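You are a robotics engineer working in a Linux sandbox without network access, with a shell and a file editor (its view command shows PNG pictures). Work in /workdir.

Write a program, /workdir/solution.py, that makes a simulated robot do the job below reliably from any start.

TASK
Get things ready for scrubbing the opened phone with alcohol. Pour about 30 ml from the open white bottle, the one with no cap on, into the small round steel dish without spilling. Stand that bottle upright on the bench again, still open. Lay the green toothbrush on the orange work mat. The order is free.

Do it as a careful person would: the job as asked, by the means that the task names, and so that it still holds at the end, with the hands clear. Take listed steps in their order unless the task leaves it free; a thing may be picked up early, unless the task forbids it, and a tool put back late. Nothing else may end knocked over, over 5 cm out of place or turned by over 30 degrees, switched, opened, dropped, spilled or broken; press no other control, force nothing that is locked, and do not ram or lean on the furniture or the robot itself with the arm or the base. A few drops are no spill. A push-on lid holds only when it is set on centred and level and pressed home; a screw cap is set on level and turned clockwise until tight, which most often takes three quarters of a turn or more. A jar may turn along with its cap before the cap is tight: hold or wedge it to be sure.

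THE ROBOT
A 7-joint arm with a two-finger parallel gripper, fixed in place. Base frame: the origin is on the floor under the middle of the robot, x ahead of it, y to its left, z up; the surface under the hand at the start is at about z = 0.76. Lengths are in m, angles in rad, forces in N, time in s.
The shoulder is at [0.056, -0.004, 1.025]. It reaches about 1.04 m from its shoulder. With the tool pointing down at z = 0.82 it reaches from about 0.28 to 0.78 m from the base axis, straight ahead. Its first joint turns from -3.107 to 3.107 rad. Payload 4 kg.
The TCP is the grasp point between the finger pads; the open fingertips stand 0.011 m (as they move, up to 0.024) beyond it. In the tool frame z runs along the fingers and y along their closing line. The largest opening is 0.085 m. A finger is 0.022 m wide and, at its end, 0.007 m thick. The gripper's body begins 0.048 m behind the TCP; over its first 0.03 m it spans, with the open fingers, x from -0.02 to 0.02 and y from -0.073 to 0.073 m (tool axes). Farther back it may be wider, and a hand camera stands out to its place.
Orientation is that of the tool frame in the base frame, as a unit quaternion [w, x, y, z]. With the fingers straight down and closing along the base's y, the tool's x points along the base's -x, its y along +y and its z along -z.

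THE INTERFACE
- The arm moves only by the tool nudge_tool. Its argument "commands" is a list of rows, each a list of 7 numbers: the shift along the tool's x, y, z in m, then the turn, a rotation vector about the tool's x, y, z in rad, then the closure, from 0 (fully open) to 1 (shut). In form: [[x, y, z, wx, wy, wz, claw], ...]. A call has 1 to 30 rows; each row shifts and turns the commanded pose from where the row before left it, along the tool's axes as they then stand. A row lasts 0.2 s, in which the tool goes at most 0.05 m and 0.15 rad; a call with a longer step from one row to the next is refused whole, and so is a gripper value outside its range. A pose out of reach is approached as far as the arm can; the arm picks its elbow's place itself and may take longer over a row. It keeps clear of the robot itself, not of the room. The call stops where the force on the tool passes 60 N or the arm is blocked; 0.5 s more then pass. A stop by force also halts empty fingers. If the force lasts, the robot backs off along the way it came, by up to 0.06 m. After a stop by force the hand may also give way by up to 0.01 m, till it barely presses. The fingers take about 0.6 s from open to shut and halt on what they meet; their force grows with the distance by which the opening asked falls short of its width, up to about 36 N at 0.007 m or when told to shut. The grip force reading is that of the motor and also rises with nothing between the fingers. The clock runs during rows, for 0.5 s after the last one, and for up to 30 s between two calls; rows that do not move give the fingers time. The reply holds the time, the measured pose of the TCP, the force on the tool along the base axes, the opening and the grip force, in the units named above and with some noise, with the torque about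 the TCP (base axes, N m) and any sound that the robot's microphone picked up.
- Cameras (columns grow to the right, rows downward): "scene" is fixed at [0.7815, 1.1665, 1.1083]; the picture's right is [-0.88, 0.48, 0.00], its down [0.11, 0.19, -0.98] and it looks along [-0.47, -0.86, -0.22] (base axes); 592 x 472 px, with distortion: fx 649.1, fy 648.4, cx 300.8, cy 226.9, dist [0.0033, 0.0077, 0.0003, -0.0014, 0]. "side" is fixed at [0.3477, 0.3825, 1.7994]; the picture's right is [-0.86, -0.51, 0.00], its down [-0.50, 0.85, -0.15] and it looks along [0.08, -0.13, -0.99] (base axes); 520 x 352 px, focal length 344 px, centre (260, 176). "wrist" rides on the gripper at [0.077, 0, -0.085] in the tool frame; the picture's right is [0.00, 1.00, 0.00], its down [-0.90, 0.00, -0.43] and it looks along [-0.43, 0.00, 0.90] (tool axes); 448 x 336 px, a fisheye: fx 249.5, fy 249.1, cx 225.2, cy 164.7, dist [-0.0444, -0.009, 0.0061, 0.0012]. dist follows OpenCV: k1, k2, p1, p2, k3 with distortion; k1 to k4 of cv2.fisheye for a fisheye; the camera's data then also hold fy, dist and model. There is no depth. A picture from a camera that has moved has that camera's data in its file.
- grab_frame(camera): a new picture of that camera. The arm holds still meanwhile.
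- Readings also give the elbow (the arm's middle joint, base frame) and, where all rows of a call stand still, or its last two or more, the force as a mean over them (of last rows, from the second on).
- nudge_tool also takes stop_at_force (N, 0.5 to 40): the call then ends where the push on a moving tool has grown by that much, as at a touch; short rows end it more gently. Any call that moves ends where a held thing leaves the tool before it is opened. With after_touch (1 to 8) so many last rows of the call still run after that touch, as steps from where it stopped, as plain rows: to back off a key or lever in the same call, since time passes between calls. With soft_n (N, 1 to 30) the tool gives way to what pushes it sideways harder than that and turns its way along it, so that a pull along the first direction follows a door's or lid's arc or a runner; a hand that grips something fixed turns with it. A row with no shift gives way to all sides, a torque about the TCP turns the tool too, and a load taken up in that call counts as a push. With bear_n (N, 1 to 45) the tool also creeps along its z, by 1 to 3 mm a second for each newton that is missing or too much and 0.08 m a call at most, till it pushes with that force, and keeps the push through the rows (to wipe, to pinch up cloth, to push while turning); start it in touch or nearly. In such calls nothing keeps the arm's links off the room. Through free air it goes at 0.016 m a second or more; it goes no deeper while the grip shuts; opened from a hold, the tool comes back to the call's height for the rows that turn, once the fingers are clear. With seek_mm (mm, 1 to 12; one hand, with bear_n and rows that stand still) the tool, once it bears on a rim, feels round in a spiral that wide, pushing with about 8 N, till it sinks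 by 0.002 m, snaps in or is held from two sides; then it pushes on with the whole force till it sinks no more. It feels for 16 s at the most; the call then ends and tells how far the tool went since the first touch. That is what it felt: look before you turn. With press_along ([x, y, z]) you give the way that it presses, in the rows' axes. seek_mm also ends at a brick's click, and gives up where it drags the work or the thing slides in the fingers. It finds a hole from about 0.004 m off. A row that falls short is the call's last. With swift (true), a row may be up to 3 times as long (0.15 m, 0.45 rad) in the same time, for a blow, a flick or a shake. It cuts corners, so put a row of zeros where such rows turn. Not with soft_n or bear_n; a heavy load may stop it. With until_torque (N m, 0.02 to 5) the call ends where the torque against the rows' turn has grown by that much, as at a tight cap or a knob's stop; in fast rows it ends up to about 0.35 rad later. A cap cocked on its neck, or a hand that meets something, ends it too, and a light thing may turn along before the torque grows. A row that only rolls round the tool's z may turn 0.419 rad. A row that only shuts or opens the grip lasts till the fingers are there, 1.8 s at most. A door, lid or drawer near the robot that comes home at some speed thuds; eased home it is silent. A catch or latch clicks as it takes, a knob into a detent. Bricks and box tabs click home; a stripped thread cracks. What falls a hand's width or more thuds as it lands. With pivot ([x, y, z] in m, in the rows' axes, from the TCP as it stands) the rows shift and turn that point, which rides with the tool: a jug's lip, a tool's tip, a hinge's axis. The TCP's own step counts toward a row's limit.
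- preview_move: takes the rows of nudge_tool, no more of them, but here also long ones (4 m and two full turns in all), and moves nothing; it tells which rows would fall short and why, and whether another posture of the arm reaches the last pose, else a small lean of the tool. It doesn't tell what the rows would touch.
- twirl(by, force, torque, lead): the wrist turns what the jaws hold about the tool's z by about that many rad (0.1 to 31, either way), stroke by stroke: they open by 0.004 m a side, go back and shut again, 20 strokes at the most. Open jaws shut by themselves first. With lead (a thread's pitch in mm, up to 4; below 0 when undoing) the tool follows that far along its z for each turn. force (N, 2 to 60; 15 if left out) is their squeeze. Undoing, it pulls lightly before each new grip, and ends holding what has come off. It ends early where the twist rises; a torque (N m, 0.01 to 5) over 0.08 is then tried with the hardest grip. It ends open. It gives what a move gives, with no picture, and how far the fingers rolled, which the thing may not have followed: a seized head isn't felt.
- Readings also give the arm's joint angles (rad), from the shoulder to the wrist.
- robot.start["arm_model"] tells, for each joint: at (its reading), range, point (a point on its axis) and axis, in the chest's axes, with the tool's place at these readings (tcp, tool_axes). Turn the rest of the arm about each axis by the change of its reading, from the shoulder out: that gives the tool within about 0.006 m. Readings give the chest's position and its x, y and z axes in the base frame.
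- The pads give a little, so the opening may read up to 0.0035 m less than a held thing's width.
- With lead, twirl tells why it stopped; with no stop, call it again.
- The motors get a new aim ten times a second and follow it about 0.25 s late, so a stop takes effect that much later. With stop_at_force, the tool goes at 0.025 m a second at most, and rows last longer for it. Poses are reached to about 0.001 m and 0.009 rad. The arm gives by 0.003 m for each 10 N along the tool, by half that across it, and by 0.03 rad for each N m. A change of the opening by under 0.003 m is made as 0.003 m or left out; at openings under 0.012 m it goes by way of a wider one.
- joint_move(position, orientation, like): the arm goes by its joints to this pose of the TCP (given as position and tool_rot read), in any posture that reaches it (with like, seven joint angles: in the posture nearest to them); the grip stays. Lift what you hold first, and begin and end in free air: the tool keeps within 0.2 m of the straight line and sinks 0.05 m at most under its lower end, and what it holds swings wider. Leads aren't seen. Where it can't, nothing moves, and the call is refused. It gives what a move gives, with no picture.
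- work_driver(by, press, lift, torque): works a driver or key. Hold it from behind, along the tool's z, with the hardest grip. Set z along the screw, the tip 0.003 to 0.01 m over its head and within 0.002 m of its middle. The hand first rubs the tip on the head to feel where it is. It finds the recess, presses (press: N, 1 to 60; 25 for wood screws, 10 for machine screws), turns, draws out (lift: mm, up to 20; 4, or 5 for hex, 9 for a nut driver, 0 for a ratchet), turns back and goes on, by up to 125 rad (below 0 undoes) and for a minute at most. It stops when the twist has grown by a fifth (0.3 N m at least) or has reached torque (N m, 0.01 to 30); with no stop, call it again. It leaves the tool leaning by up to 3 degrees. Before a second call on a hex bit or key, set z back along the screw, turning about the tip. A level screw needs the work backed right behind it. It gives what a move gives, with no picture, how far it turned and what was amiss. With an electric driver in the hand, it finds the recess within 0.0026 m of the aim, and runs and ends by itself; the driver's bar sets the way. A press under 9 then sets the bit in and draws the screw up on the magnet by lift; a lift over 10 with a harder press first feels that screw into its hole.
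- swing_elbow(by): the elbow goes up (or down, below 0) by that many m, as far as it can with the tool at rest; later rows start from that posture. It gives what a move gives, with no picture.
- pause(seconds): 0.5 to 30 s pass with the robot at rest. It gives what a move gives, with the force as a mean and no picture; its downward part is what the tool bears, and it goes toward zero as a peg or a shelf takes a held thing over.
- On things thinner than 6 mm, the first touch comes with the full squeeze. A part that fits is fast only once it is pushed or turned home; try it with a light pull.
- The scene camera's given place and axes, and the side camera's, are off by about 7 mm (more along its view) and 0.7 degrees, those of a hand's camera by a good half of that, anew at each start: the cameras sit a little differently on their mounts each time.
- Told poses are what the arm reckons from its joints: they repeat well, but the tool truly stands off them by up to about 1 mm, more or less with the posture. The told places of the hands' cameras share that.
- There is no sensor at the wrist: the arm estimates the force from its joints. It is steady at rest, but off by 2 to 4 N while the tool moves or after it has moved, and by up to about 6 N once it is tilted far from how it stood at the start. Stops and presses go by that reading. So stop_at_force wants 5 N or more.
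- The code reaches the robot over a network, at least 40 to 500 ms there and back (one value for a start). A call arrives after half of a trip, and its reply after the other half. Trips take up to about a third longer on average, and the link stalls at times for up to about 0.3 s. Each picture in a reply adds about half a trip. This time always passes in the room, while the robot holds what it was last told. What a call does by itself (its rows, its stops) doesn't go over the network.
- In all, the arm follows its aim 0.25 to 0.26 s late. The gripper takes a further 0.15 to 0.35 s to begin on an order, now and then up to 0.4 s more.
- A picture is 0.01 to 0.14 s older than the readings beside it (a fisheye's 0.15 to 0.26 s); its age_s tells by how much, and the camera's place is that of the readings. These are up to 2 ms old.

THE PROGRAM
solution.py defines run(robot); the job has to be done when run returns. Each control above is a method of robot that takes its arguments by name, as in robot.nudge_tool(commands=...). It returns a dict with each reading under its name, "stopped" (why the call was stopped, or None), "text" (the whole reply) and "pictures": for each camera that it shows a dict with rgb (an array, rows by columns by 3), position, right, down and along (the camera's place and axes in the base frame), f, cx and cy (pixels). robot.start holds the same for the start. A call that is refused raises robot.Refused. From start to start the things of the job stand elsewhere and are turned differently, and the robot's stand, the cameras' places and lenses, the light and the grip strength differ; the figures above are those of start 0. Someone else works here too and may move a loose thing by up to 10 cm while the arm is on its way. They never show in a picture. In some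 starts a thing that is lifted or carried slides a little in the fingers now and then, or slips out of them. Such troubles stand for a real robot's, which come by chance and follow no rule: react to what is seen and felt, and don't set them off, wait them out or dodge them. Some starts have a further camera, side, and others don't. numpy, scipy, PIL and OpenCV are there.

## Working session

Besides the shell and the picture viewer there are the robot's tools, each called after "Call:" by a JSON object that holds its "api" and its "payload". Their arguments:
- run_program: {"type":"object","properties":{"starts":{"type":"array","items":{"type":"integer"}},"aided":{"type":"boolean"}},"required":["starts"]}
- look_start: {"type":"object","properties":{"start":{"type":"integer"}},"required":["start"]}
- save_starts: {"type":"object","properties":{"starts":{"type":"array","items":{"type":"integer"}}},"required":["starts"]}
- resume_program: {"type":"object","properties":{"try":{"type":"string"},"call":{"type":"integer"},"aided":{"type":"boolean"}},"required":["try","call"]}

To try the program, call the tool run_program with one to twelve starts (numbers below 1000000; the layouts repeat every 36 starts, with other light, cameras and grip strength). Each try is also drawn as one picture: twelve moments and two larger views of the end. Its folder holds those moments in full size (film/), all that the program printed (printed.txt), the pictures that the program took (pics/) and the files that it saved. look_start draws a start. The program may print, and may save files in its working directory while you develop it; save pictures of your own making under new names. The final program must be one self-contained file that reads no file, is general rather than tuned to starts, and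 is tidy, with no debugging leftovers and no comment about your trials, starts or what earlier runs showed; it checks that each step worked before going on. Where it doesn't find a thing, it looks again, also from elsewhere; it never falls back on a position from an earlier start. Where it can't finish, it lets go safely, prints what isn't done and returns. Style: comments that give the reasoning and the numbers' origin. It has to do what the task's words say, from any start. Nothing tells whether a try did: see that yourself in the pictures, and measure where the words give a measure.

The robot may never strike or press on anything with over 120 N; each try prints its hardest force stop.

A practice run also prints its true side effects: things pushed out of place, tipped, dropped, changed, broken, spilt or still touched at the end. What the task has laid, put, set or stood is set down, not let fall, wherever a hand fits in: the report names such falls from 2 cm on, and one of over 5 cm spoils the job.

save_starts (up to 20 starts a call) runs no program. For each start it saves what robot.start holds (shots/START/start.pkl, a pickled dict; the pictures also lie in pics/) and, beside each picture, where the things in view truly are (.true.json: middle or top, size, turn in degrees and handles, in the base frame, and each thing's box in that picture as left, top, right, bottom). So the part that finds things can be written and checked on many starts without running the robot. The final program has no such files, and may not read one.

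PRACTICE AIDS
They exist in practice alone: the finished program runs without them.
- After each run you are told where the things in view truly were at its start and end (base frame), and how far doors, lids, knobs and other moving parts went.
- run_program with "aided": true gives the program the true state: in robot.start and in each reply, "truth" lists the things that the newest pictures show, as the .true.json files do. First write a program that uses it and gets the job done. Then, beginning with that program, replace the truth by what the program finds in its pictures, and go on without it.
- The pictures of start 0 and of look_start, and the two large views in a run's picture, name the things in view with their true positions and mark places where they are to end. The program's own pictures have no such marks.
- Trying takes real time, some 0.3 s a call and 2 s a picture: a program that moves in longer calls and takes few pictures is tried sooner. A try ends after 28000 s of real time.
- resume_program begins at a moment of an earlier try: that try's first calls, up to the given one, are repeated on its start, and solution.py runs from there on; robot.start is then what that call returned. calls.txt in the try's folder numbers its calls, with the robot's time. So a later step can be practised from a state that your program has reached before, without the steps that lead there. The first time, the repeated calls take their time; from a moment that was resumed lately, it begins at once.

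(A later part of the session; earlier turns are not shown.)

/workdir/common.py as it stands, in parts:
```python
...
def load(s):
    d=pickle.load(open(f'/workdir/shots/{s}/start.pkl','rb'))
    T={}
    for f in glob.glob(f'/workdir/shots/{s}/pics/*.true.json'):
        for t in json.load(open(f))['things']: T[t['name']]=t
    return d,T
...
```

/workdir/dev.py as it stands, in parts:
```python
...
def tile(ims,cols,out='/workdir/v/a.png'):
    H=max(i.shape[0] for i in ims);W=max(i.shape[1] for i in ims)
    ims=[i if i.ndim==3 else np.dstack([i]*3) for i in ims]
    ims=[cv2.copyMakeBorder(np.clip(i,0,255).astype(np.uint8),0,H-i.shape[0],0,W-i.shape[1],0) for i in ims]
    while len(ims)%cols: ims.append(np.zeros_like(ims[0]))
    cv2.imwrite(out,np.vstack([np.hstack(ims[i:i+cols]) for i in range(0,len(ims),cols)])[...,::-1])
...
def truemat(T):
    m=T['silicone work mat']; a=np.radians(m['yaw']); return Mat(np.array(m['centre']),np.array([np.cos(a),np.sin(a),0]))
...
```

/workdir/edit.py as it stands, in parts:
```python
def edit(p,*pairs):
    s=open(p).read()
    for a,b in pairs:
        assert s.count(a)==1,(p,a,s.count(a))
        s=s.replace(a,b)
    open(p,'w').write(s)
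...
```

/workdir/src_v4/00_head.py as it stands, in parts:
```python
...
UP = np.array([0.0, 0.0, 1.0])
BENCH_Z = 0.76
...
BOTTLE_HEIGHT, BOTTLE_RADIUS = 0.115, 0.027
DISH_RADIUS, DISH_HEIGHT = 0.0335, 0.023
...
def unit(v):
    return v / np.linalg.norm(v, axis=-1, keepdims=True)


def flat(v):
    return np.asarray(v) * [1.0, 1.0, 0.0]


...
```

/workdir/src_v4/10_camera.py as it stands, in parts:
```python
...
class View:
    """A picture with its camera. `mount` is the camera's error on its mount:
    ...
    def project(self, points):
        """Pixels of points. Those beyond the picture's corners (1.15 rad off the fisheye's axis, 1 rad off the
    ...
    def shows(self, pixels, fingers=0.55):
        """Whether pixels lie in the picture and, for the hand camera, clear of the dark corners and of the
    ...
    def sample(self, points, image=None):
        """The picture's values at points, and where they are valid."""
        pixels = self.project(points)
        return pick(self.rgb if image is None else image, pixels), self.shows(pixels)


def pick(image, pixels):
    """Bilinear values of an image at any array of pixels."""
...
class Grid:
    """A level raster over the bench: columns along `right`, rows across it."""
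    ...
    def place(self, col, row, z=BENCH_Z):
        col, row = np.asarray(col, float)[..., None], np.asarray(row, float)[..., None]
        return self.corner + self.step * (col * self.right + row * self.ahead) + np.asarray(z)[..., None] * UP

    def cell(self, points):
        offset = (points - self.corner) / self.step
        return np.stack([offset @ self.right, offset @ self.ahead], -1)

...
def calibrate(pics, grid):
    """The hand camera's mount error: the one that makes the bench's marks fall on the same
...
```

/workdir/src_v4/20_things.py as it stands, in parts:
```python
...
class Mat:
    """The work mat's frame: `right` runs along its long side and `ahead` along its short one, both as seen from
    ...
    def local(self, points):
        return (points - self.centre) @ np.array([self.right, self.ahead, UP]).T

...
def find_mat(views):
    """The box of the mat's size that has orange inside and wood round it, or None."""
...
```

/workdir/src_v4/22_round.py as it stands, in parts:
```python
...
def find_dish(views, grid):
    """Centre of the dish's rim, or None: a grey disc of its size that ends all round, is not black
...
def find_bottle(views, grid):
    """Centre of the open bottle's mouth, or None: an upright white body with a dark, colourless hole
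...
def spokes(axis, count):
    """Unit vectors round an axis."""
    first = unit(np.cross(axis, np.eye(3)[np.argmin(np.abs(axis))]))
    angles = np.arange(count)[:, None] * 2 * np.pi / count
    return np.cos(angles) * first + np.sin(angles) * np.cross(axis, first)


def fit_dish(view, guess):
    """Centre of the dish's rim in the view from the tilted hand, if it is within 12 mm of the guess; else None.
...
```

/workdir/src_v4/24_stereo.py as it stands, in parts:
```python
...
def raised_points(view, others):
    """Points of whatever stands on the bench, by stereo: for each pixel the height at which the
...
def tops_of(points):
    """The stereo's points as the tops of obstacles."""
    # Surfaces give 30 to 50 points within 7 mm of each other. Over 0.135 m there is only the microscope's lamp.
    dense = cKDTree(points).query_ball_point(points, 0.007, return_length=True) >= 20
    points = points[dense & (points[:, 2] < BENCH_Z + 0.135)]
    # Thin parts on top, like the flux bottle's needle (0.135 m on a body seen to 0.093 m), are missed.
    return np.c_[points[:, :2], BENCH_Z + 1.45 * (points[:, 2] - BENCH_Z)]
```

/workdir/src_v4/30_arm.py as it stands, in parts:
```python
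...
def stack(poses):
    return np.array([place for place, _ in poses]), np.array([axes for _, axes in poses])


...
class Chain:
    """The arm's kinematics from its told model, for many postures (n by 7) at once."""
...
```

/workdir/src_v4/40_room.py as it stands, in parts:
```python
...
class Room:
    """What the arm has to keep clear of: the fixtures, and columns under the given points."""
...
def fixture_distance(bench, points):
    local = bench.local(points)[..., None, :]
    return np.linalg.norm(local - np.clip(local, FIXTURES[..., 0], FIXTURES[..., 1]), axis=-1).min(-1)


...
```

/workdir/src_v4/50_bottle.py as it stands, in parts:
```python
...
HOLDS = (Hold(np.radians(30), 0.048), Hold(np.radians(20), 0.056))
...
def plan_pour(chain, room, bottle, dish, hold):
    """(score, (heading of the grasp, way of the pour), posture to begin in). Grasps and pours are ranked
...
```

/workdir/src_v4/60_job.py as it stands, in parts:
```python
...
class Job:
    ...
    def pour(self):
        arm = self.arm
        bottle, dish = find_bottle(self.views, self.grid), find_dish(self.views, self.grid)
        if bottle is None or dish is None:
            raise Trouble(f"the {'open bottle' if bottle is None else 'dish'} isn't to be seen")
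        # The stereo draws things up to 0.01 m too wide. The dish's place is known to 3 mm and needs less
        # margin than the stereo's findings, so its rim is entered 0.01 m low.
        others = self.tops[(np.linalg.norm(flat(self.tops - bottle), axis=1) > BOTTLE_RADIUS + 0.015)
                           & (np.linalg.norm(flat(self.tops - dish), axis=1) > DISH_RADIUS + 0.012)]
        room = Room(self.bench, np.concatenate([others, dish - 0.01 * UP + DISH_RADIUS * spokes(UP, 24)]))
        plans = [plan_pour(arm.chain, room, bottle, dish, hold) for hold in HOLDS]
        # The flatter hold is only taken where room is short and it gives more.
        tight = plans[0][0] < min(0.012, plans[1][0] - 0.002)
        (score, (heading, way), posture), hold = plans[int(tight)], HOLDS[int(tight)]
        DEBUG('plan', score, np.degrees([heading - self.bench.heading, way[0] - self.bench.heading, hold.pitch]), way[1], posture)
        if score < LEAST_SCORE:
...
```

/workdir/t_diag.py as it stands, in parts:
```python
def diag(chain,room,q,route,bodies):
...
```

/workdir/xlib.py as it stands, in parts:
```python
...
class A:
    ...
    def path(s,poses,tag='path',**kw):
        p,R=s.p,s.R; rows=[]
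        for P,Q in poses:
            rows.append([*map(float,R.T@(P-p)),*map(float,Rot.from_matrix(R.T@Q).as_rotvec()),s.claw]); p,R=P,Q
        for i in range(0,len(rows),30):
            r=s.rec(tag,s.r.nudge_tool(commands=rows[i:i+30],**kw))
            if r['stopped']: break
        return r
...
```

```bash
cd /workdir && cat src/24_stereo.py src/40_room.py; cat t_diag.py; cat common.py; cat runs/033_start3018/pics/008_wrist.json
```

```text
# ---------------------------------------------------------------- what stands in the way

def raised_points(view, others):
    """Points of whatever stands on the bench, by stereo: for each pixel the height at which the
    other views agree best with it, kept where they agree well and clearly better than on the bench."""
    def window(image):
        return cv2.blur(image, (7, 7))

    def light(v):
        return np.log(cv2.GaussianBlur(v.rgb.astype(np.float32).mean(2), (0, 0), 0.8) + 8)

    pixels = np.stack(np.indices(view.rgb.shape[:2])[::-1], -1).astype(float)
    rays = view.rays(pixels)
    rays /= -np.minimum(rays[..., 2:], -0.2)
    own = light(view)
    mean = window(own)
    # The floor under the variances, (1 % of the brightness) squared, keeps blank patches from matching.
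    spread = window(own * own) - mean * mean + 1e-4
    heights = BENCH_Z + np.arange(0, 0.17, 0.005)
    match = np.zeros((len(heights), *own.shape), np.float32)
    for other in others:
        image = light(other)
        for layer, z in zip(match, heights):
            seen, valid = other.sample(view.at + rays * (view.at[2] - z), image)
            seen_mean = window(seen)
            layer += valid * (window(own * seen) - mean * seen_mean) / len(others) \
                / np.sqrt(spread * (window(seen * seen) - seen_mean * seen_mean + 1e-4))
    best = match.argmax(0)
    good = view.shows(pixels) & (match.max(0) > 0.85) & (match.max(0) > match[:2].max(0) + 0.1)
    good &= (best > 1) & (best < len(heights) - 1)
    # A true surface gives patches of like heights; chance matches are specks.
    good &= np.abs(best - cv2.medianBlur((best * good).astype(np.uint8), 5)) <= 1
    return (view.at + rays * (view.at[2] - heights[best])[..., None])[good]


def tops_of(points):
    """The stereo's points as the tops of obstacles."""
    # Surfaces give 30 to 50 points within 7 mm of each other. Over 0.135 m there is only the microscope's lamp.
    dense = cKDTree(points).query_ball_point(points, 0.007, return_length=True) >= 20
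    points = points[dense & (points[:, 2] < BENCH_Z + 0.135)]
    # Thin parts on top, like the flux bottle's needle (0.135 m on a body seen to 0.093 m), are missed.
    return np.c_[points[:, :2], BENCH_Z + 1.45 * (points[:, 2] - BENCH_Z)]
# ---------------------------------------------------------------- keeping clear

# The microscope and a wall shelf overhang the mat's left side, and are too dark and smooth for the stereo above.
# These boxes are their measured outlines: ranges of right and ahead in the bench's frame, and of z.
FIXTURES = np.array([
    [(-0.19, -0.088), (-0.125, 0.035), (1.025, 1.115)],   # head
    [(-0.16, -0.11), (-0.02, 0.025), (1.115, 1.155)],     # photo port
    [(-0.195, -0.085), (-0.19, -0.15), (1.11, 1.17)],     # eyepieces
    [(-0.19, -0.088), (-0.15, -0.11), (1.06, 1.155)],     # their tubes
    [(-0.21, -0.06), (-0.092, -0.055), (1.03, 1.065)],    # zoom knobs
    [(-0.19, -0.092), (-0.055, 0.04), (0.875, 1.03)],     # tube
    [(-0.19, -0.088), (0.04, 0.152), (0.925, 1.035)],     # focus block
    [(-0.13, -0.05), (-0.02, 0.085), (0.922, 0.938)],     # lamp's plate
    [(-0.13, -0.075), (0.085, 0.12), (0.922, 0.938)],     # its bracket
    [(-0.09, -0.047), (0.033, 0.072), (0.888, 0.925)],    # lamp
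    [(-0.34, -0.19), (0.108, 0.148), (0.975, 1.015)],     # boom
    [(-0.6, -0.34), (-0.01, 0.148), (BENCH_Z, 1.13)],     # post
    [(-0.6, -0.19), (-0.2, 0.2), (BENCH_Z, 0.94)],        # foot and the lamp's lead
    [(-0.6, -0.213), (-0.182, 0.0), (1.22, 1.24)],        # shelf
    [(-0.6, -0.213), (-0.17, -0.015), (1.19, 1.22)],      # hub under it
    [(-0.6, -0.235), (-0.16, -0.02), (BENCH_Z, 1.19)],    # leads that hang from the hub
])
# Boxes, spheres and stereo each overstate sizes by some millimetres, so a score a little below 0 still passes.
LEAST_SCORE = -0.008
# From this far right in the bench's frame the hand may turn freely: it is 0.2 m from the fixtures.
FREE_RIGHT = 0.15
# The mast on the robot's own stand.
MAST = np.array([-0.055, 0.172, 0.0])


def hand_spheres(gap):
    """Spheres (x, y, z, radius in the tool frame) that cover the hand at that opening. The fingers follow
    the gripper's told sizes; the rest is sized from the scene camera's pictures."""
    g = gap / 2
    finger = [(g + 0.005, 0.008, 0.013), (g + 0.01, -0.018, 0.016),
              (0.034 + 0.55 * g, -0.048, 0.02), (0.03 + 0.5 * g, -0.072, 0.024)]
    body = [(0, 0, z, 0.046) for z in (-0.095, -0.14, -0.19, -0.24)] + [(-0.05, 0, -0.11, 0.03)]
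    camera = [(0.085, 0, -0.098, 0.024)] + [(0.055, y, -0.16, 0.026) for y in (-0.03, 0, 0.03)]
    return np.array([(0, side * y, z, r) for y, z, r in finger for side in (-1, 1)] + body + camera)


class Room:
    """What the arm has to keep clear of: the fixtures, and columns under the given points."""

    def __init__(self, bench, tops):
        self.bench = bench
        heights = np.arange(BENCH_Z + 0.01, BENCH_Z + 0.25, 0.008)
        columns = [np.c_[tops[tops[:, 2] > z, :2], np.full((tops[:, 2] > z).sum(), z)] for z in heights]
        self.things = cKDTree(np.unique(np.round(np.concatenate([tops, *columns]) / 0.004), axis=0) * 0.004)

    def distance(self, points):
        to_things = self.things.query(points, distance_upper_bound=0.13)[0]
        return np.minimum(fixture_distance(self.bench, points), to_things)


def fixture_distance(bench, points):
    local = bench.local(points)[..., None, :]
    return np.linalg.norm(local - np.clip(local, FIXTURES[..., 0], FIXTURES[..., 1]), axis=-1).min(-1)


def hand_gaps(bench, places, axes, opening):
    """The gap that each of the hand's spheres leaves to the fixtures, with the TCP at those places."""
    return [fixture_distance(bench, places + axes @ sphere[:3]) - sphere[3] for sphere in hand_spheres(opening)]


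def way_out(chain, bench, pose, opening, barred):
    """Poses through which the hand, without turning, gets from wherever it starts to the free space right of the
    fixtures: the cheapest way on a lattice of 0.015 m that never leads down from the start or to a barred place."""
    place, axes = pose
    cell = np.array([2, 12, 0])
    cells = np.moveaxis(np.indices((36, 25, 20)), 0, -1)
    places = place + 0.015 * (cells - cell) @ np.array([bench.right, bench.ahead, UP])
    gaps = hand_gaps(bench, places, axes, opening)
    # The arm halts where the hand comes within 0.16 m of its mast or 0.17 m of its own axis.
    gaps += [np.linalg.norm(flat(places - MAST), axis=-1) - 0.16, np.linalg.norm(flat(places), axis=-1) - 0.17]
    gaps += [np.linalg.norm(places - spot, axis=-1) - 0.03 for spot in barred]
    # The cost grows e-fold for each 0.012 m of closeness, which is about how well the bench's place is known so far.
    cost = 1 + 100 * np.exp(-np.array(gaps) / 0.012).sum(0)
    # Reach ends where the elbow gets straight or, high up, where the wrist can bend down no farther.
    q = chain.upright(places, axes)
    spare = np.minimum(q[..., 3] - 0.3, chain.high[5] - 0.1 - q[..., 5])
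    cost += np.where(spare > 0, 30 * np.exp(-np.abs(spare) / 0.1), 1e6)
    to_go = np.where(bench.local(places)[..., 0] > FREE_RIGHT, cost, np.inf)
    for _ in range(60):
        to_go = np.minimum(to_go, ndimage.minimum_filter(to_go, 3) + cost)
    way = []
    while cost[tuple(cell)] < to_go[tuple(cell)] < np.inf:
        near = cells[np.abs(cells - cell).max(-1) == 1]
        cell = near[to_go[tuple(near.T)].argmin()]
        way.append((places[tuple(cell)], axes))
    return way


def clearance(chain, room, q, spheres):
    """For each posture, the least gap (m) left by the arm's links and by spheres that ride with the tool."""
    tcp, tool, points, _ = chain.forward(q)
    centres = tcp[:, None] + spheres[:, :3] @ tool.transpose(0, 2, 1)
    shoulder, elbow, wrist = (points[:, None, k] for k in (1, 3, 5))
    links = np.concatenate([elbow + (end - elbow) * np.linspace(0, 1, 6)[:, None] for end in (shoulder, wrist)], 1)
    # The links are 0.055 m thick round their axes. As the elbow's way is only foreseen, not commanded,
    # they get 0.01 m more, and what room they have beyond that counts half.
    spare = room.distance(links).min(1) - 0.065
    return np.min([(room.distance(centres) - spheres[:, 3]).min(1), spare, spare / 2], 0)


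def rate(chain, room, q, routes, bodies):
    """A score for each route (a list of poses) when followed by nudge_tool from its posture in q; `bodies` gives
    the spheres of hand and load at each pose. The score is the least gap, of which more than 0.03 m earns
    nothing, less a little for joints that come near their limits or travel far."""
    gap, margin, travel = np.full(len(q), 0.03), np.full(len(q), np.inf), np.zeros(len(q))
    for k, body in enumerate(bodies):
        last = q
        q, miss = chain.follow(q, *stack([route[k] for route in routes]), 4)
        step = np.abs(q - last).max(1)
        # A joint that leaps between neighbouring poses marks a singular posture, where the arm would lag.
        gap = np.where((miss < 0.002) & (step < 0.8), np.minimum(gap, clearance(chain, room, q, body)), -1.0)
        margin = np.minimum(margin, np.minimum(q - chain.low, chain.high - q).min(1))
        travel += step
    return gap - 0.1 * np.maximum(0, 0.35 - margin) - 0.001 * travel


def rank(chain, room, choices, route, bodies):
    """(score, choice, posture to begin in) for each choice, the best first; route(choice) gives its poses."""
    # The elbow on top, or swung to the right, away from the microscope.
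    swivels = [0.0, -0.5, -1.0]
    routes = [poses for choice in choices for poses in [route(choice)] * len(swivels)]
    q, _ = chain.posture(*stack([poses[0] for poses in routes]), np.tile(swivels, len(choices)))
    scores = rate(chain, room, q, routes, bodies).reshape(len(choices), -1)
    q = q.reshape(len(choices), -1, 7)
    return [(scores[k].max(), choices[k], q[k, scores[k].argmax()]) for k in np.argsort(-scores.max(1))]
def diag(chain,room,q,route,bodies):
    q=q[None]; res=[]; mm=9; tr=0; mx=0
    for k,((p,a),sp) in enumerate(zip(route,bodies)):
        last=q; q,miss=chain.follow(q,p[None],a[None],4); st=np.abs(q-last).max(); tr+=st; mx=max(mx,st)
        tcp,tool,points,_=chain.forward(q); C=tcp[0]+sp[:,:3]@tool[0].T
        for nm,d in (('mic',fixture_distance(room.bench,C)-sp[:,3]),('thing',room.things.query(C)[0]-sp[:,3])):
            i=d.argmin(); j=room.things.data[room.things.query(C[i])[1]]-room.bench.centre
            res.append((d[i],nm,k,i,np.round([j@room.bench.right,j@room.bench.ahead,j[2]],2).tolist() if nm=='thing' else ''))
        d=(C[:,2]-sp[:,3])[4:17]-BENCH_Z; res.append((d.min(),'bench',k,4+d.argmin(),''))
        s,e,w=points[0,1::2]; L=np.concatenate([e+(x-e)*np.linspace(0,1,6)[:,None] for x in (s,w)]); d=room.distance(L)-.065; res.append((d.min(),'link',k,d.argmin(),''))
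        m=np.minimum(q-chain.low,chain.high-q)[0]
        if m.min()<mm: mm=m.min(); mj=(m.argmin()+1,k)
    best={}
    for r in sorted(res,key=lambda r:r[0]): best.setdefault(r[1],r)
    return ' '.join('%s %.3f@%d/%d%s'%(r[1],r[0],r[2],r[3],r[4]) for r in best.values() if r[0]<.03)+' | margin %.2f q%d@%d travel %.1f max %.2f'%(mm,*mj,tr,mx)
import pickle,json,glob,numpy as np,cv2
def load(s):
    d=pickle.load(open(f'/workdir/shots/{s}/start.pkl','rb'))
    T={}
    for f in glob.glob(f'/workdir/shots/{s}/pics/*.true.json'):
        for t in json.load(open(f))['things']: T[t['name']]=t
    return d,T
def project(c,P):
    P=np.asarray(P,float); q=P-np.asarray(c['position'])
    x=q@np.asarray(c['right']);y=q@np.asarray(c['down']);z=q@np.asarray(c['along'])
    fy=c.get('fy',c['f'])
    if c.get('model')=='fisheye':
        r=np.hypot(x,y)+1e-12; th=np.arctan2(r,z); k=c['dist']; t2=th*th
        td=th*(1+t2*(k[0]+t2*(k[1]+t2*(k[2]+t2*k[3]))))
        return np.stack([c['f']*td*x/r+c['cx'],fy*td*y/r+c['cy']],-1)
    z=np.maximum(z,1e-6);a=x/z;b=y/z
    if 'dist' in c:
        k1,k2,p1,p2,k3=c['dist'];r2=a*a+b*b;g=1+r2*(k1+r2*(k2+r2*k3))
        a,b=a*g+2*p1*a*b+p2*(r2+2*a*a),b*g+p1*(r2+2*b*b)+2*p2*a*b
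    return np.stack([c['f']*a+c['cx'],fy*b+c['cy']],-1)
def benchframe(T):
    a=np.radians(T['repair bench']['yaw']); o=np.array(T['repair bench']['top'][:2])
    return o,np.array([np.cos(a),np.sin(a)]),np.array([-np.sin(a),np.cos(a)])
{"position": [0.3313, 0.2534, 1.1584], "right": [0.6855, -0.7281, 0.0026], "down": [-0.7281, -0.6855, 0.0079], "along": [-0.0039, -0.0074, -1.0], "f": 249.5, "cx": 225.2, "cy": 164.7, "fy": 249.1, "dist": [-0.0444, -0.009, 0.0061, 0.0012], "model": "fisheye", "age_s": 0.242}
```

```bash
cd /workdir && cat > t_replay.py <<'E'
exec(open('dev.py').read())
from common import load
exec(open('t_diag.py').read())
_rate=rate
def rate(chain,room,q,routes,bodies):
    global LAST
    sc=_rate(chain,room,q,routes,bodies); i=sc.argmax(); LAST=(chain,room,q[i],routes[i],bodies); return sc
def runpics(name):
    out=[]
    for f in sorted(glob.glob(f'runs/{name}/pics/*_wrist.json'))[1:]:
        p=json.load(open(f)); p['rgb']=cv2.imread(f[:-4]+'png')[...,::-1].copy(); out.append(p)
    return out
def survey(P,bench,mount=None):
    groups=[[P[0]],P[1:4],P[4:7],P[7:10]]; pics=[g[0] for g in groups]
    if mount is None:
        mount,mis=calibrate(pics,Grid(bench.place(0.18, 0.13, 0), (0.62, 0.56), 0.00125, bench.right))
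    views=[View(p,mount) for p in pics]; mat=find_mat(views)
    grid=Grid(mat.place(0.17, 0.12, 0), (0.76, 0.66), 0.002, mat.right)
    pts=np.concatenate([raised_points(v,o) for v,*o in [[View(p,mount) for p in g] for g in groups[1:]]])
    return mount,mat,views,grid,pts,tops_of(pts[fixture_distance(mat,pts)>.035])
def planit(chain,mat,views,grid,tops):
    b,d=find_bottle(views,grid),find_dish(views,grid)
    others=tops[(np.linalg.norm(flat(tops-b),axis=1)>BOTTLE_RADIUS+.015)&(np.linalg.norm(flat(tops-d),axis=1)>DISH_RADIUS+.012)]
    room=Room(mat,np.concatenate([others,d-.01*UP+DISH_RADIUS*spokes(UP,24)]))
    print('bottle',mat.local(b),'dish',mat.local(d))
    for hold in HOLDS:
        sc,(h,(hp,side)),q=plan_pour(chain,room,b,d,hold)
        print(' g%2.0f %.4f h %4.0f | hp %4.0f side %2d'%(np.degrees(hold.pitch),sc,np.degrees(h-mat.heading),np.degrees(hp-mat.heading),side),diag(*LAST))
    return others,b,d
def hmap(mat,others,b,d):
    g=Grid(mat.place(.17,.12,0),(.76,.66),.0015,mat.right); im=np.zeros((*g.shape,3),np.uint8)
    for p in others[np.argsort(others[:,2])]:
        c=g.cell(p).astype(int); h=(p[2]-BENCH_Z)/.15
        cv2.circle(im,tuple(map(int,c)),1,cv2.applyColorMap(np.array([[int(255*min(h,1))]],np.uint8),cv2.COLORMAP_JET)[0,0][::-1].tolist(),-1)
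    for p,r in ((b,.027),(d,.0335)): cv2.circle(im,tuple(map(int,g.cell(p))),int(r/.0015),(255,255,255),1)
    return im[::-1]
if __name__=='__main__':
    name=sys.argv[1]; s=int(name.split('start')[1]); d0,T=load(s%36); chain=Chain(d0); P=runpics(name)
    mount=None; ims=[]
    for k in range(int(sys.argv[2]) if len(sys.argv)>2 else 1):
        mount,mat,views,grid,pts,tops=survey(P[10*k:10*k+10],truemat(T),mount)
        ims.append(hmap(mat,*planit(chain,mat,views,grid,tops)))
    tile(ims,2)
E
python t_replay.py 033_start3018 2
```

```text
# bottle 0.7550159692764282
# dish 0.6231508851051331
bottle [0.188 0.206 0.875] dish [0.06  0.204 0.783]
 g30 0.0206 h   45 | hp   40 side -1 bench 0.022@19/4 thing 0.022@14/17[0.09, 0.22, 0.77] | margin 0.37 q7@20 travel 1.9 max 0.19
 g20 0.0204 h   50 | hp   40 side -1 bench 0.017@5/12 thing 0.022@14/17[0.09, 0.22, 0.77] | margin 0.35 q7@20 travel 2.1 max 0.31
# bottle 0.7811480760574341
# dish 0.635124921798706
bottle [0.19  0.206 0.875] dish [0.06  0.204 0.783]
 g30 0.0206 h   45 | hp   40 side -1 bench 0.022@19/4 thing 0.022@14/17[0.09, 0.22, 0.77] | margin 0.37 q7@20 travel 1.9 max 0.19
 g20 0.0204 h   50 | hp   40 side -1 bench 0.017@5/12 thing 0.022@14/17[0.09, 0.22, 0.77] | margin 0.35 q7@20 travel 2.1 max 0.31
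```

```bash
cd /workdir && cat > x6.py <<'E'
exec(open('t_replay.py').read().split("if __name__")[0])
name='033_start3018'; d0,T=load(3018%36); chain=Chain(d0); P=runpics(name)
def pic(c):
    p=json.load(open(f'runs/{name}/pics/000_{c}.json')); p['rgb']=cv2.imread(f'runs/{name}/pics/000_{c}.png')[...,::-1].copy(); return p
bench=find_mat([View(pic('side')),View(pic('wrist'))])
print(bench.centre,np.degrees(bench.heading),truemat(T).centre,np.degrees(truemat(T).heading))
mount,mat,views,grid,pts,tops=survey(P[:10],bench)
print(mount,mat.centre,np.degrees(mat.heading))
ims=[hmap(mat,*planit(chain,mat,views,grid,tops))]
mount,mat,views,grid,pts,tops=survey(P[10:20],bench,mount)
ims.append(hmap(mat,*planit(chain,mat,views,grid,tops)))
tile(ims,2)
E
python x6.py; head -90 runs/033_start3018/calls.txt | tr '\n' ';'
```

```text
[0.2479 0.4079 0.    ] 43.434948822922024 [0.25  0.413 0.   ] 43.0
[ 0.0011 -0.0016  0.0021 -0.0044  0.0019  0.0061] [0.2489 0.4135 0.    ] 43.179008025810745
# bottle 0.7464635372161865
# dish 0.6198064684867859
bottle [0.19  0.206 0.875] dish [0.06  0.204 0.783]
 g30 -0.0138 h   20 | hp   -5 side -1 thing -0.011@15/5[0.17, 0.17, 0.88] bench 0.022@19/4 | margin 0.37 q4@12 travel 2.8 max 0.23
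 g20 -0.0126 h   20 | hp    5 side -1 thing -0.010@3/0[0.16, 0.17, 0.84] bench 0.017@5/12 | margin 0.36 q4@13 travel 2.6 max 0.37
# bottle 0.7753656506538391
# dish 0.6282000541687012
bottle [0.19  0.206 0.875] dish [0.06  0.204 0.783]
 g30 0.0206 h   45 | hp   40 side -1 bench 0.022@19/4 thing 0.022@14/17[0.09, 0.22, 0.77] | margin 0.37 q7@20 travel 1.9 max 0.19
 g20 0.0204 h   50 | hp   40 side -1 bench 0.017@5/12 thing 0.022@14/17[0.09, 0.22, 0.77] | margin 0.35 q7@20 travel 2.1 max 0.31
1 1.4 s nudge_tool;2 9.8 s nudge_tool;3 11.6 s nudge_tool;4 19.3 s joint_move;5 20.6 s pause;6 20.9 s grab_frame;7 23.4 s joint_move;8 24.7 s pause;9 25.0 s grab_frame;10 26.3 s nudge_tool;11 27.6 s pause;12 27.9 s grab_frame;13 29.3 s nudge_tool;14 30.6 s pause;15 30.9 s grab_frame;16 36.5 s joint_move;17 37.8 s pause;18 38.1 s grab_frame;19 39.4 s nudge_tool;20 40.7 s pause;21 41.0 s grab_frame;22 42.4 s nudge_tool;23 43.7 s pause;24 44.0 s grab_frame;25 49.0 s joint_move;26 50.3 s pause;27 50.6 s grab_frame;28 52.0 s nudge_tool;29 53.3 s pause;30 53.5 s grab_frame;31 54.9 s nudge_tool;32 56.2 s pause;33 56.5 s grab_frame;34 67.4 s joint_move;35 68.7 s pause;36 69.0 s grab_frame;37 71.5 s joint_move;38 72.8 s pause;39 73.1 s grab_frame;40 74.5 s nudge_tool;41 75.8 s pause;42 76.1 s grab_frame;43 77.4 s nudge_tool;44 78.7 s pause;45 79.0 s grab_frame;46 84.8 s joint_move;47 86.1 s pause;48 86.4 s grab_frame;49 87.7 s nudge_tool;50 89.0 s pause;51 89.3 s grab_frame;52 90.7 s nudge_tool;53 92.0 s pause;54 92.3 s grab_frame;55 97.4 s joint_move;56 98.7 s pause;57 99.0 s grab_frame;58 100.3 s nudge_tool;59 101.6 s pause;60 101.9 s grab_frame;61 103.4 s nudge_tool;62 104.7 s pause;63 105.0 s grab_frame;64 114.1 s nudge_tool;65 115.9 s joint_move;66 121.3 s joint_move;67 122.6 s pause;68 122.9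 s grab_frame;69 124.7 s nudge_tool;70 126.0 s pause;71 126.3 s grab_frame;72 127.8 s nudge_tool;73 129.1 s pause;74 129.4 s grab_frame;75 131.6 s nudge_tool;76 132.9 s pause;77 133.2 s grab_frame;78 134.4 s nudge_tool;79 135.7 s pause;80 136.0 s grab_frame;81 137.6 s nudge_tool;82 139.5 s nudge_tool;83 140.8 s pause;84 141.1 s grab_frame;85 142.5 s nudge_tool;86 143.8 s pause;87 144.1 s grab_frame;88 145.5 s nudge_tool;89 146.8 s pause;90 147.1 s grab_frame;
```

```bash
cd /workdir && cat > t_ghost.py <<'E'
exec(open('t_replay.py').read().split("if __name__")[0])
def DEBUG(*a): pass
import os
names=[os.path.basename(p) for p in sorted(glob.glob('runs/0[23]*_start[23]0*')) if os.path.basename(p)[:3] in ('027','028','031','032','033')]
part=int(sys.argv[1]); out={}
for name in names[part::2]:
    s=int(name.split('start')[1]); d0,T=load(s%36); P=runpics(name)
    if len(P)<10: continue
    def pic(c):
        f=f'runs/{name}/pics/000_{c}'
        if not os.path.exists(f+'.json'): return None
        p=json.load(open(f+'.json')); p['rgb']=cv2.imread(f+'.png')[...,::-1].copy(); return p
    bench=find_mat([View(pic('side') or pic('scene')),View(pic('wrist'))]) or truemat(T)
    mount,mat,views,grid,pts,tops=survey(P[:10],bench)
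    b,d=find_bottle(views,grid),find_dish(views,grid)
    out[name]=(mat.centre,mat.right,pts,b,d)
pickle.dump(out,open(f'ghost{part}.pkl','wb'))
E
(OMP_NUM_THREADS=1 python t_ghost.py 0 & OMP_NUM_THREADS=1 python t_ghost.py 1; wait)
cat > x7.py <<'E'
exec(open('t_replay.py').read().split("if __name__")[0])
G={**pickle.load(open('ghost0.pkl','rb')),**pickle.load(open('ghost1.pkl','rb'))}
for n,(c,r,pts,b,d) in sorted(G.items()):
    mat=Mat(c,r); tops=tops_of(pts[fixture_distance(mat,pts)>.035])
    rb=np.linalg.norm(flat(tops-b),axis=1); rd=np.linalg.norm(flat(tops-d),axis=1)
    sel=(rb>.04)&(rb<.075)&(rd>.0455)&(tops[:,2]>BENCH_Z+.035)
    sd=(rd>.0455)&(rd<.06)&(rb>.06)&(tops[:,2]>BENCH_Z+.025)
    print(n,int(n[-4:])%36,'near bottle',sel.sum(),*( (np.round([rb[sel].min(),rb[sel].max()],3),np.round([tops[sel,2].min(),tops[sel,2].max()],3)) if sel.any() else ()),'| dish',sd.sum(),*((np.round(mat.local(tops[sd]).mean(0),3),) if sd.any() else ()))
E
python x7.py
```

```text
027_start2000 20 near bottle 0 | dish 182 [-0.008  0.217  0.855]
027_start2001 21 near bottle 0 | dish 220 [-0.02   0.209  0.832]
027_start2002 22 near bottle 0 | dish 3 [0.003 0.216 0.862]
027_start2003 23 near bottle 0 | dish 5 [0.003 0.217 0.851]
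027_start2004 24 near bottle 0 | dish 0
027_start2005 25 near bottle 0 | dish 0
027_start2006 26 near bottle 0 | dish 158 [-0.024  0.209  0.838]
027_start2007 27 near bottle 0 | dish 0
028_start2008 28 near bottle 0 | dish 2 [-0.002  0.213  0.862]
028_start2009 29 near bottle 0 | dish 0
028_start2010 30 near bottle 0 | dish 0
028_start2011 31 near bottle 0 | dish 11 [0.    0.216 0.86 ]
028_start2012 32 near bottle 0 | dish 329 [-0.021  0.21   0.832]
028_start2013 33 near bottle 0 | dish 0
028_start2014 34 near bottle 0 | dish 3 [-0.     0.214  0.854]
028_start2015 35 near bottle 0 | dish 0
028_start2016 0 near bottle 0 | dish 0
028_start2017 1 near bottle 0 | dish 0
028_start2018 2 near bottle 0 | dish 0
028_start2019 3 near bottle 0 | dish 2 [0.003 0.218 0.862]
031_start2020 4 near bottle 0 | dish 0
031_start2021 5 near bottle 19 [0.041 0.049] [0.876 0.883] | dish 0
031_start2022 6 near bottle 0 | dish 2 [0.003 0.216 0.858]
031_start2023 7 near bottle 424 [0.061 0.075] [0.811 0.883] | dish 8 [0.098 0.18  0.813]
031_start2024 8 near bottle 0 | dish 13 [0.001 0.217 0.855]
031_start2025 9 near bottle 0 | dish 2 [-0.     0.214  0.854]
031_start2026 10 near bottle 0 | dish 0
031_start2027 11 near bottle 1 [0.04 0.04] [0.912 0.912] | dish 3 [0.004 0.216 0.857]
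032_start2028 12 near bottle 0 | dish 0
032_start2029 13 near bottle 0 | dish 0
032_start2030 14 near bottle 0 | dish 0
032_start2031 15 near bottle 0 | dish 1 [-0.026  0.201  0.811]
032_start2032 16 near bottle 0 | dish 13 [0.004 0.215 0.86 ]
032_start2033 17 near bottle 0 | dish 3 [0.003 0.218 0.852]
032_start2034 18 near bottle 0 | dish 0
032_start2035 19 near bottle 0 | dish 3 [0.001 0.216 0.854]
033_start3000 12 near bottle 0 | dish 0
033_start3006 18 near bottle 0 | dish 1 [0.001 0.219 0.854]
033_start3009 21 near bottle 0 | dish 167 [-0.021  0.209  0.833]
033_start3012 24 near bottle 0 | dish 0
033_start3015 27 near bottle 0 | dish 0
033_start3018 30 near bottle 17 [0.042 0.046] [0.876 0.883] | dish 1 [0.003 0.218 0.854]
033_start3021 33 near bottle 0 | dish 0
033_start3024 0 near bottle 0 | dish 0
033_start3027 3 near bottle 0 | dish 1 [0.002 0.218 0.854]
033_start3030 6 near bottle 0 | dish 2 [-0.001  0.217  0.858]
033_start3033 9 near bottle 0 | dish 3 [0.001 0.218 0.854]
```

```bash
cd /workdir && cat edit.py && python - <<'E'
from edit import edit
edit('src/60_job.py',
("""        # The stereo draws things up to 0.01 m too wide. The dish's place is known to 3 mm and needs less
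        # margin than the stereo's findings, so its rim is entered 0.01 m low.
        others = self.tops[(np.linalg.norm(flat(self.tops - bottle), axis=1) > BOTTLE_RADIUS + 0.015)""",
"""        # The stereo draws things up to 0.01 m too wide, and the bottle's blank wall by twice that. The dish's place is
        # known to 3 mm and needs less margin than the stereo's findings, so its rim is entered 0.01 m low.
        others = self.tops[(np.linalg.norm(flat(self.tops - bottle), axis=1) > BOTTLE_RADIUS + 0.025)"""))
E
cat > x8.py <<'E'
exec(open('t_replay.py').read().split("if __name__")[0])
G={**pickle.load(open('ghost0.pkl','rb')),**pickle.load(open('ghost1.pkl','rb'))}
ims=[]
for name in ['033_start3018','033_start3027','032_start2033','033_start3012']:
    c,r,pts,b,d=G[name]; P=runpics(name)
    def crop(p):
        v=View(p); px=v.project(d); dist=np.linalg.norm(v.at-d); h=int(250*.05/dist)
        if not v.shows(px[None],.7)[0]: return None
        g=np.stack(np.meshgrid(np.linspace(-h,h,300),np.linspace(-h,h,300)),-1)+px
        return dist,pick(v.rgb,g)
    C=[(i,crop(p)) for i,p in enumerate(P)]; C=[(i,*c) for i,c in C if c]
    print(name,len(P),[(i,round(x,2)) for i,x,_ in C])
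    near=[c for c in C if c[1]<.24]
    ims+=[near[k][2] for k in (1,-5,-3,-1)]
tile(ims,4)
E
python x8.py
```

```text
def edit(p,*pairs):
    s=open(p).read()
    for a,b in pairs:
        assert s.count(a)==1,(p,a,s.count(a))
        s=s.replace(a,b)
    open(p,'w').write(s)
def swap(p,a,b,new):
    s=open(p).read(); i=s.index(a); j=s.index(b,i); open(p,'w').write(s[:i]+new+s[j:])
033_start3018 45 [(0, np.float64(0.47)), (1, np.float64(0.46)), (2, np.float64(0.48)), (3, np.float64(0.47)), (4, np.float64(0.38)), (5, np.float64(0.38)), (6, np.float64(0.38)), (7, np.float64(0.37)), (8, np.float64(0.37)), (9, np.float64(0.37)), (10, np.float64(0.46)), (11, np.float64(0.45)), (12, np.float64(0.48)), (13, np.float64(0.46)), (14, np.float64(0.37)), (15, np.float64(0.38)), (16, np.float64(0.38)), (17, np.float64(0.37)), (18, np.float64(0.37)), (19, np.float64(0.37)), (20, np.float64(0.36)), (21, np.float64(0.3)), (22, np.float64(0.28)), (23, np.float64(0.22)), (24, np.float64(0.22)), (25, np.float64(0.21)), (26, np.float64(0.22)), (27, np.float64(0.2)), (28, np.float64(0.19)), (31, np.float64(0.15)), (32, np.float64(0.11)), (33, np.float64(0.15)), (36, np.float64(0.19)), (37, np.float64(0.2)), (38, np.float64(0.22)), (39, np.float64(0.21)), (40, np.float64(0.21)), (41, np.float64(0.22))]
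033_start3027 39 [(0, np.float64(0.47)), (1, np.float64(0.46)), (2, np.float64(0.48)), (3, np.float64(0.47)), (4, np.float64(0.38)), (5, np.float64(0.38)), (6, np.float64(0.38)), (7, np.float64(0.37)), (8, np.float64(0.37)), (9, np.float64(0.37)), (23, np.float64(0.14)), (24, np.float64(0.11)), (25, np.float64(0.14))]Traceback (most recent call last):
  File "/workdir/x8.py", line 14, in <module>
    ims+=[near[k][2] for k in (1,-5,-3,-1)]
          ~~~~^^^
IndexError: list index out of range
```

View /workdir/v/a.png

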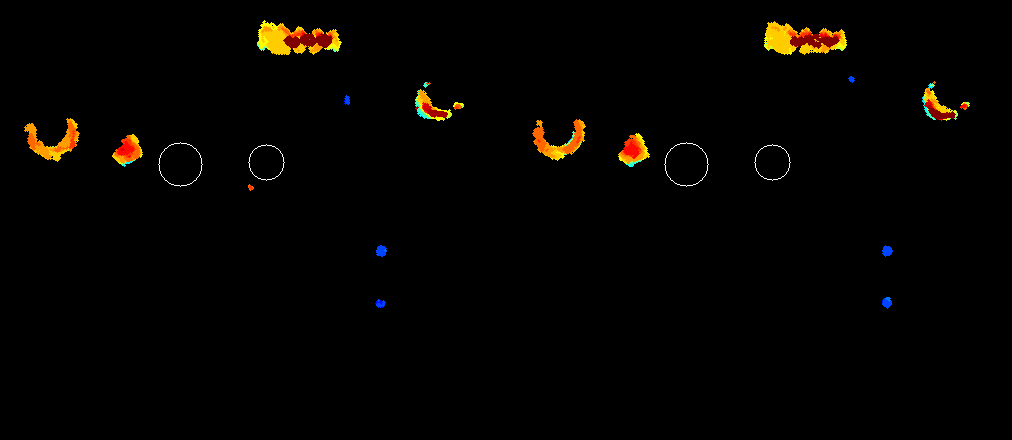

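```bash
cd /workdir && cat > x8.py <<'E'
exec(open('t_replay.py').read().split("if __name__")[0])
G={**pickle.load(open('ghost0.pkl','rb')),**pickle.load(open('ghost1.pkl','rb'))}
ims=[]
for name in ['033_start3018','033_start3027','032_start2033']:
    c,r,pts,b,d=G[name]; P=runpics(name)
    def crop(p):
        v=View(p); px=v.project(d); dist=np.linalg.norm(v.at-d); h=int(250*.045/dist)
        if not v.shows(px[None],.7)[0]: return None
        g=np.stack(np.meshgrid(np.linspace(-h,h,300),np.linspace(-h,h,300)),-1)+px
        return dist,pick(v.rgb,g)
    C=[(i,crop(p)) for i,p in enumerate(P)]; C=[(i,*c) for i,c in C if c]
    k=int(np.argmin([c[1] for c in C]))
    sel=[C[min(len(C)-1,k+j)] for j in (-1,0,1,2)]
    print(name,[(i,round(float(x),2)) for i,x,_ in sel])
    ims+=[c[2] for c in sel]
tile(ims,4)
E
python x8.py
```

```text
033_start3018 [(31, 0.15), (32, 0.11), (33, 0.15), (36, 0.19)]
033_start3027 [(23, 0.14), (24, 0.11), (25, 0.14), (25, 0.14)]
032_start2033 [(22, 0.14), (23, 0.1), (24, 0.14), (24, 0.14)]
```

View /workdir/v/a.png

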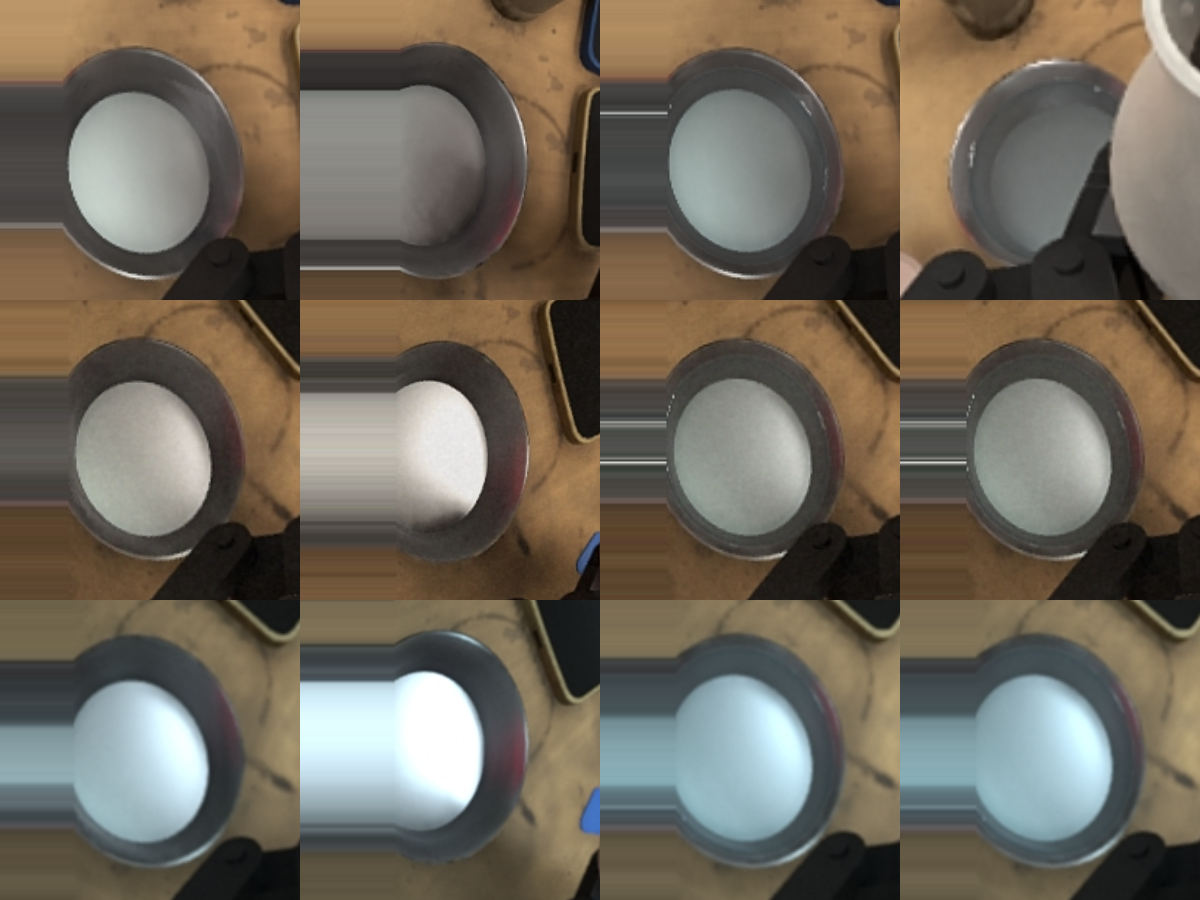

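```bash
cd /workdir && cat > x9.py <<'E'
exec(open('t_replay.py').read().split("if __name__")[0])
def DEBUG(*a): pass
G={**pickle.load(open('ghost0.pkl','rb')),**pickle.load(open('ghost1.pkl','rb'))}
ims=[]
for name,i0,i1 in [('033_start3018',31,33),('033_start3027',23,25),('032_start2033',22,24)]:
    c,r,pts,b,d=G[name]; P=runpics(name); mat=Mat(c,r)
    mount=calibrate([P[i] for i in (0,1,4,7)],Grid(mat.place(.18,.13,0),(.62,.56),.00125,mat.right))[0]
    v0,v1=View(P[i0],mount),View(P[i1],mount); d=fit_dish(v0,d)
    far=unit(flat(d-v0.at)); a0=np.arctan2(far[1],far[0]); ang=a0+np.radians(np.linspace(-50,50,400)); S=np.c_[np.cos(ang),np.sin(ang),0*ang]
    # floor radius: strongest edge on the empty dish's floor plane, all round
    rr=np.arange(.02,.031,.0001); A=np.linspace(0,2*np.pi,200); SS=np.c_[np.cos(A),np.sin(A),0*A]
    prof=v0.sample(flat(d)+(BENCH_Z+.001)*UP+rr[:,None,None]*SS)[0].astype(float).mean((1,2)); r0=rr[np.abs(np.gradient(prof)).argmax()]
    hs=np.linspace(.026,-.002,281); R=lambda h:r0+(DISH_RADIUS-.0005-r0)*(h-.001)/.022
    W=flat(d)+(BENCH_Z+hs)[:,None,None]*UP+R(hs)[:,None,None]*S
    vol=lambda h:np.pi*(h-.001)*(r0**2+r0*R(h)+R(h)**2)/3*1e6
    for v in (v0,v1):
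        im=v.sample(W)[0].astype(np.float32); im=np.clip((im-np.percentile(im[40:220],1))*3+40,0,255).astype(np.uint8).copy()
        for ml in (20,30,40):
            y=int(np.abs(vol(hs)-ml).argmin()); cv2.line(im,(0,y),(40,y),(255,255,0)); cv2.line(im,(360,y),(400,y),(255,255,0)); cv2.putText(im,str(ml),(42,y+4),0,.4,(255,255,0))
        ims.append(im)
    print(name,'floor radius',r0,'full',vol(.023))
tile(ims,2)
E
python x9.py
```

```text
033_start3018 floor radius 0.025499999999999967 full 59.456211765513565
033_start3027 floor radius 0.02529999999999997 full 59.070089084436354
032_start2033 floor radius 0.02639999999999996 full 61.216571793026056
```

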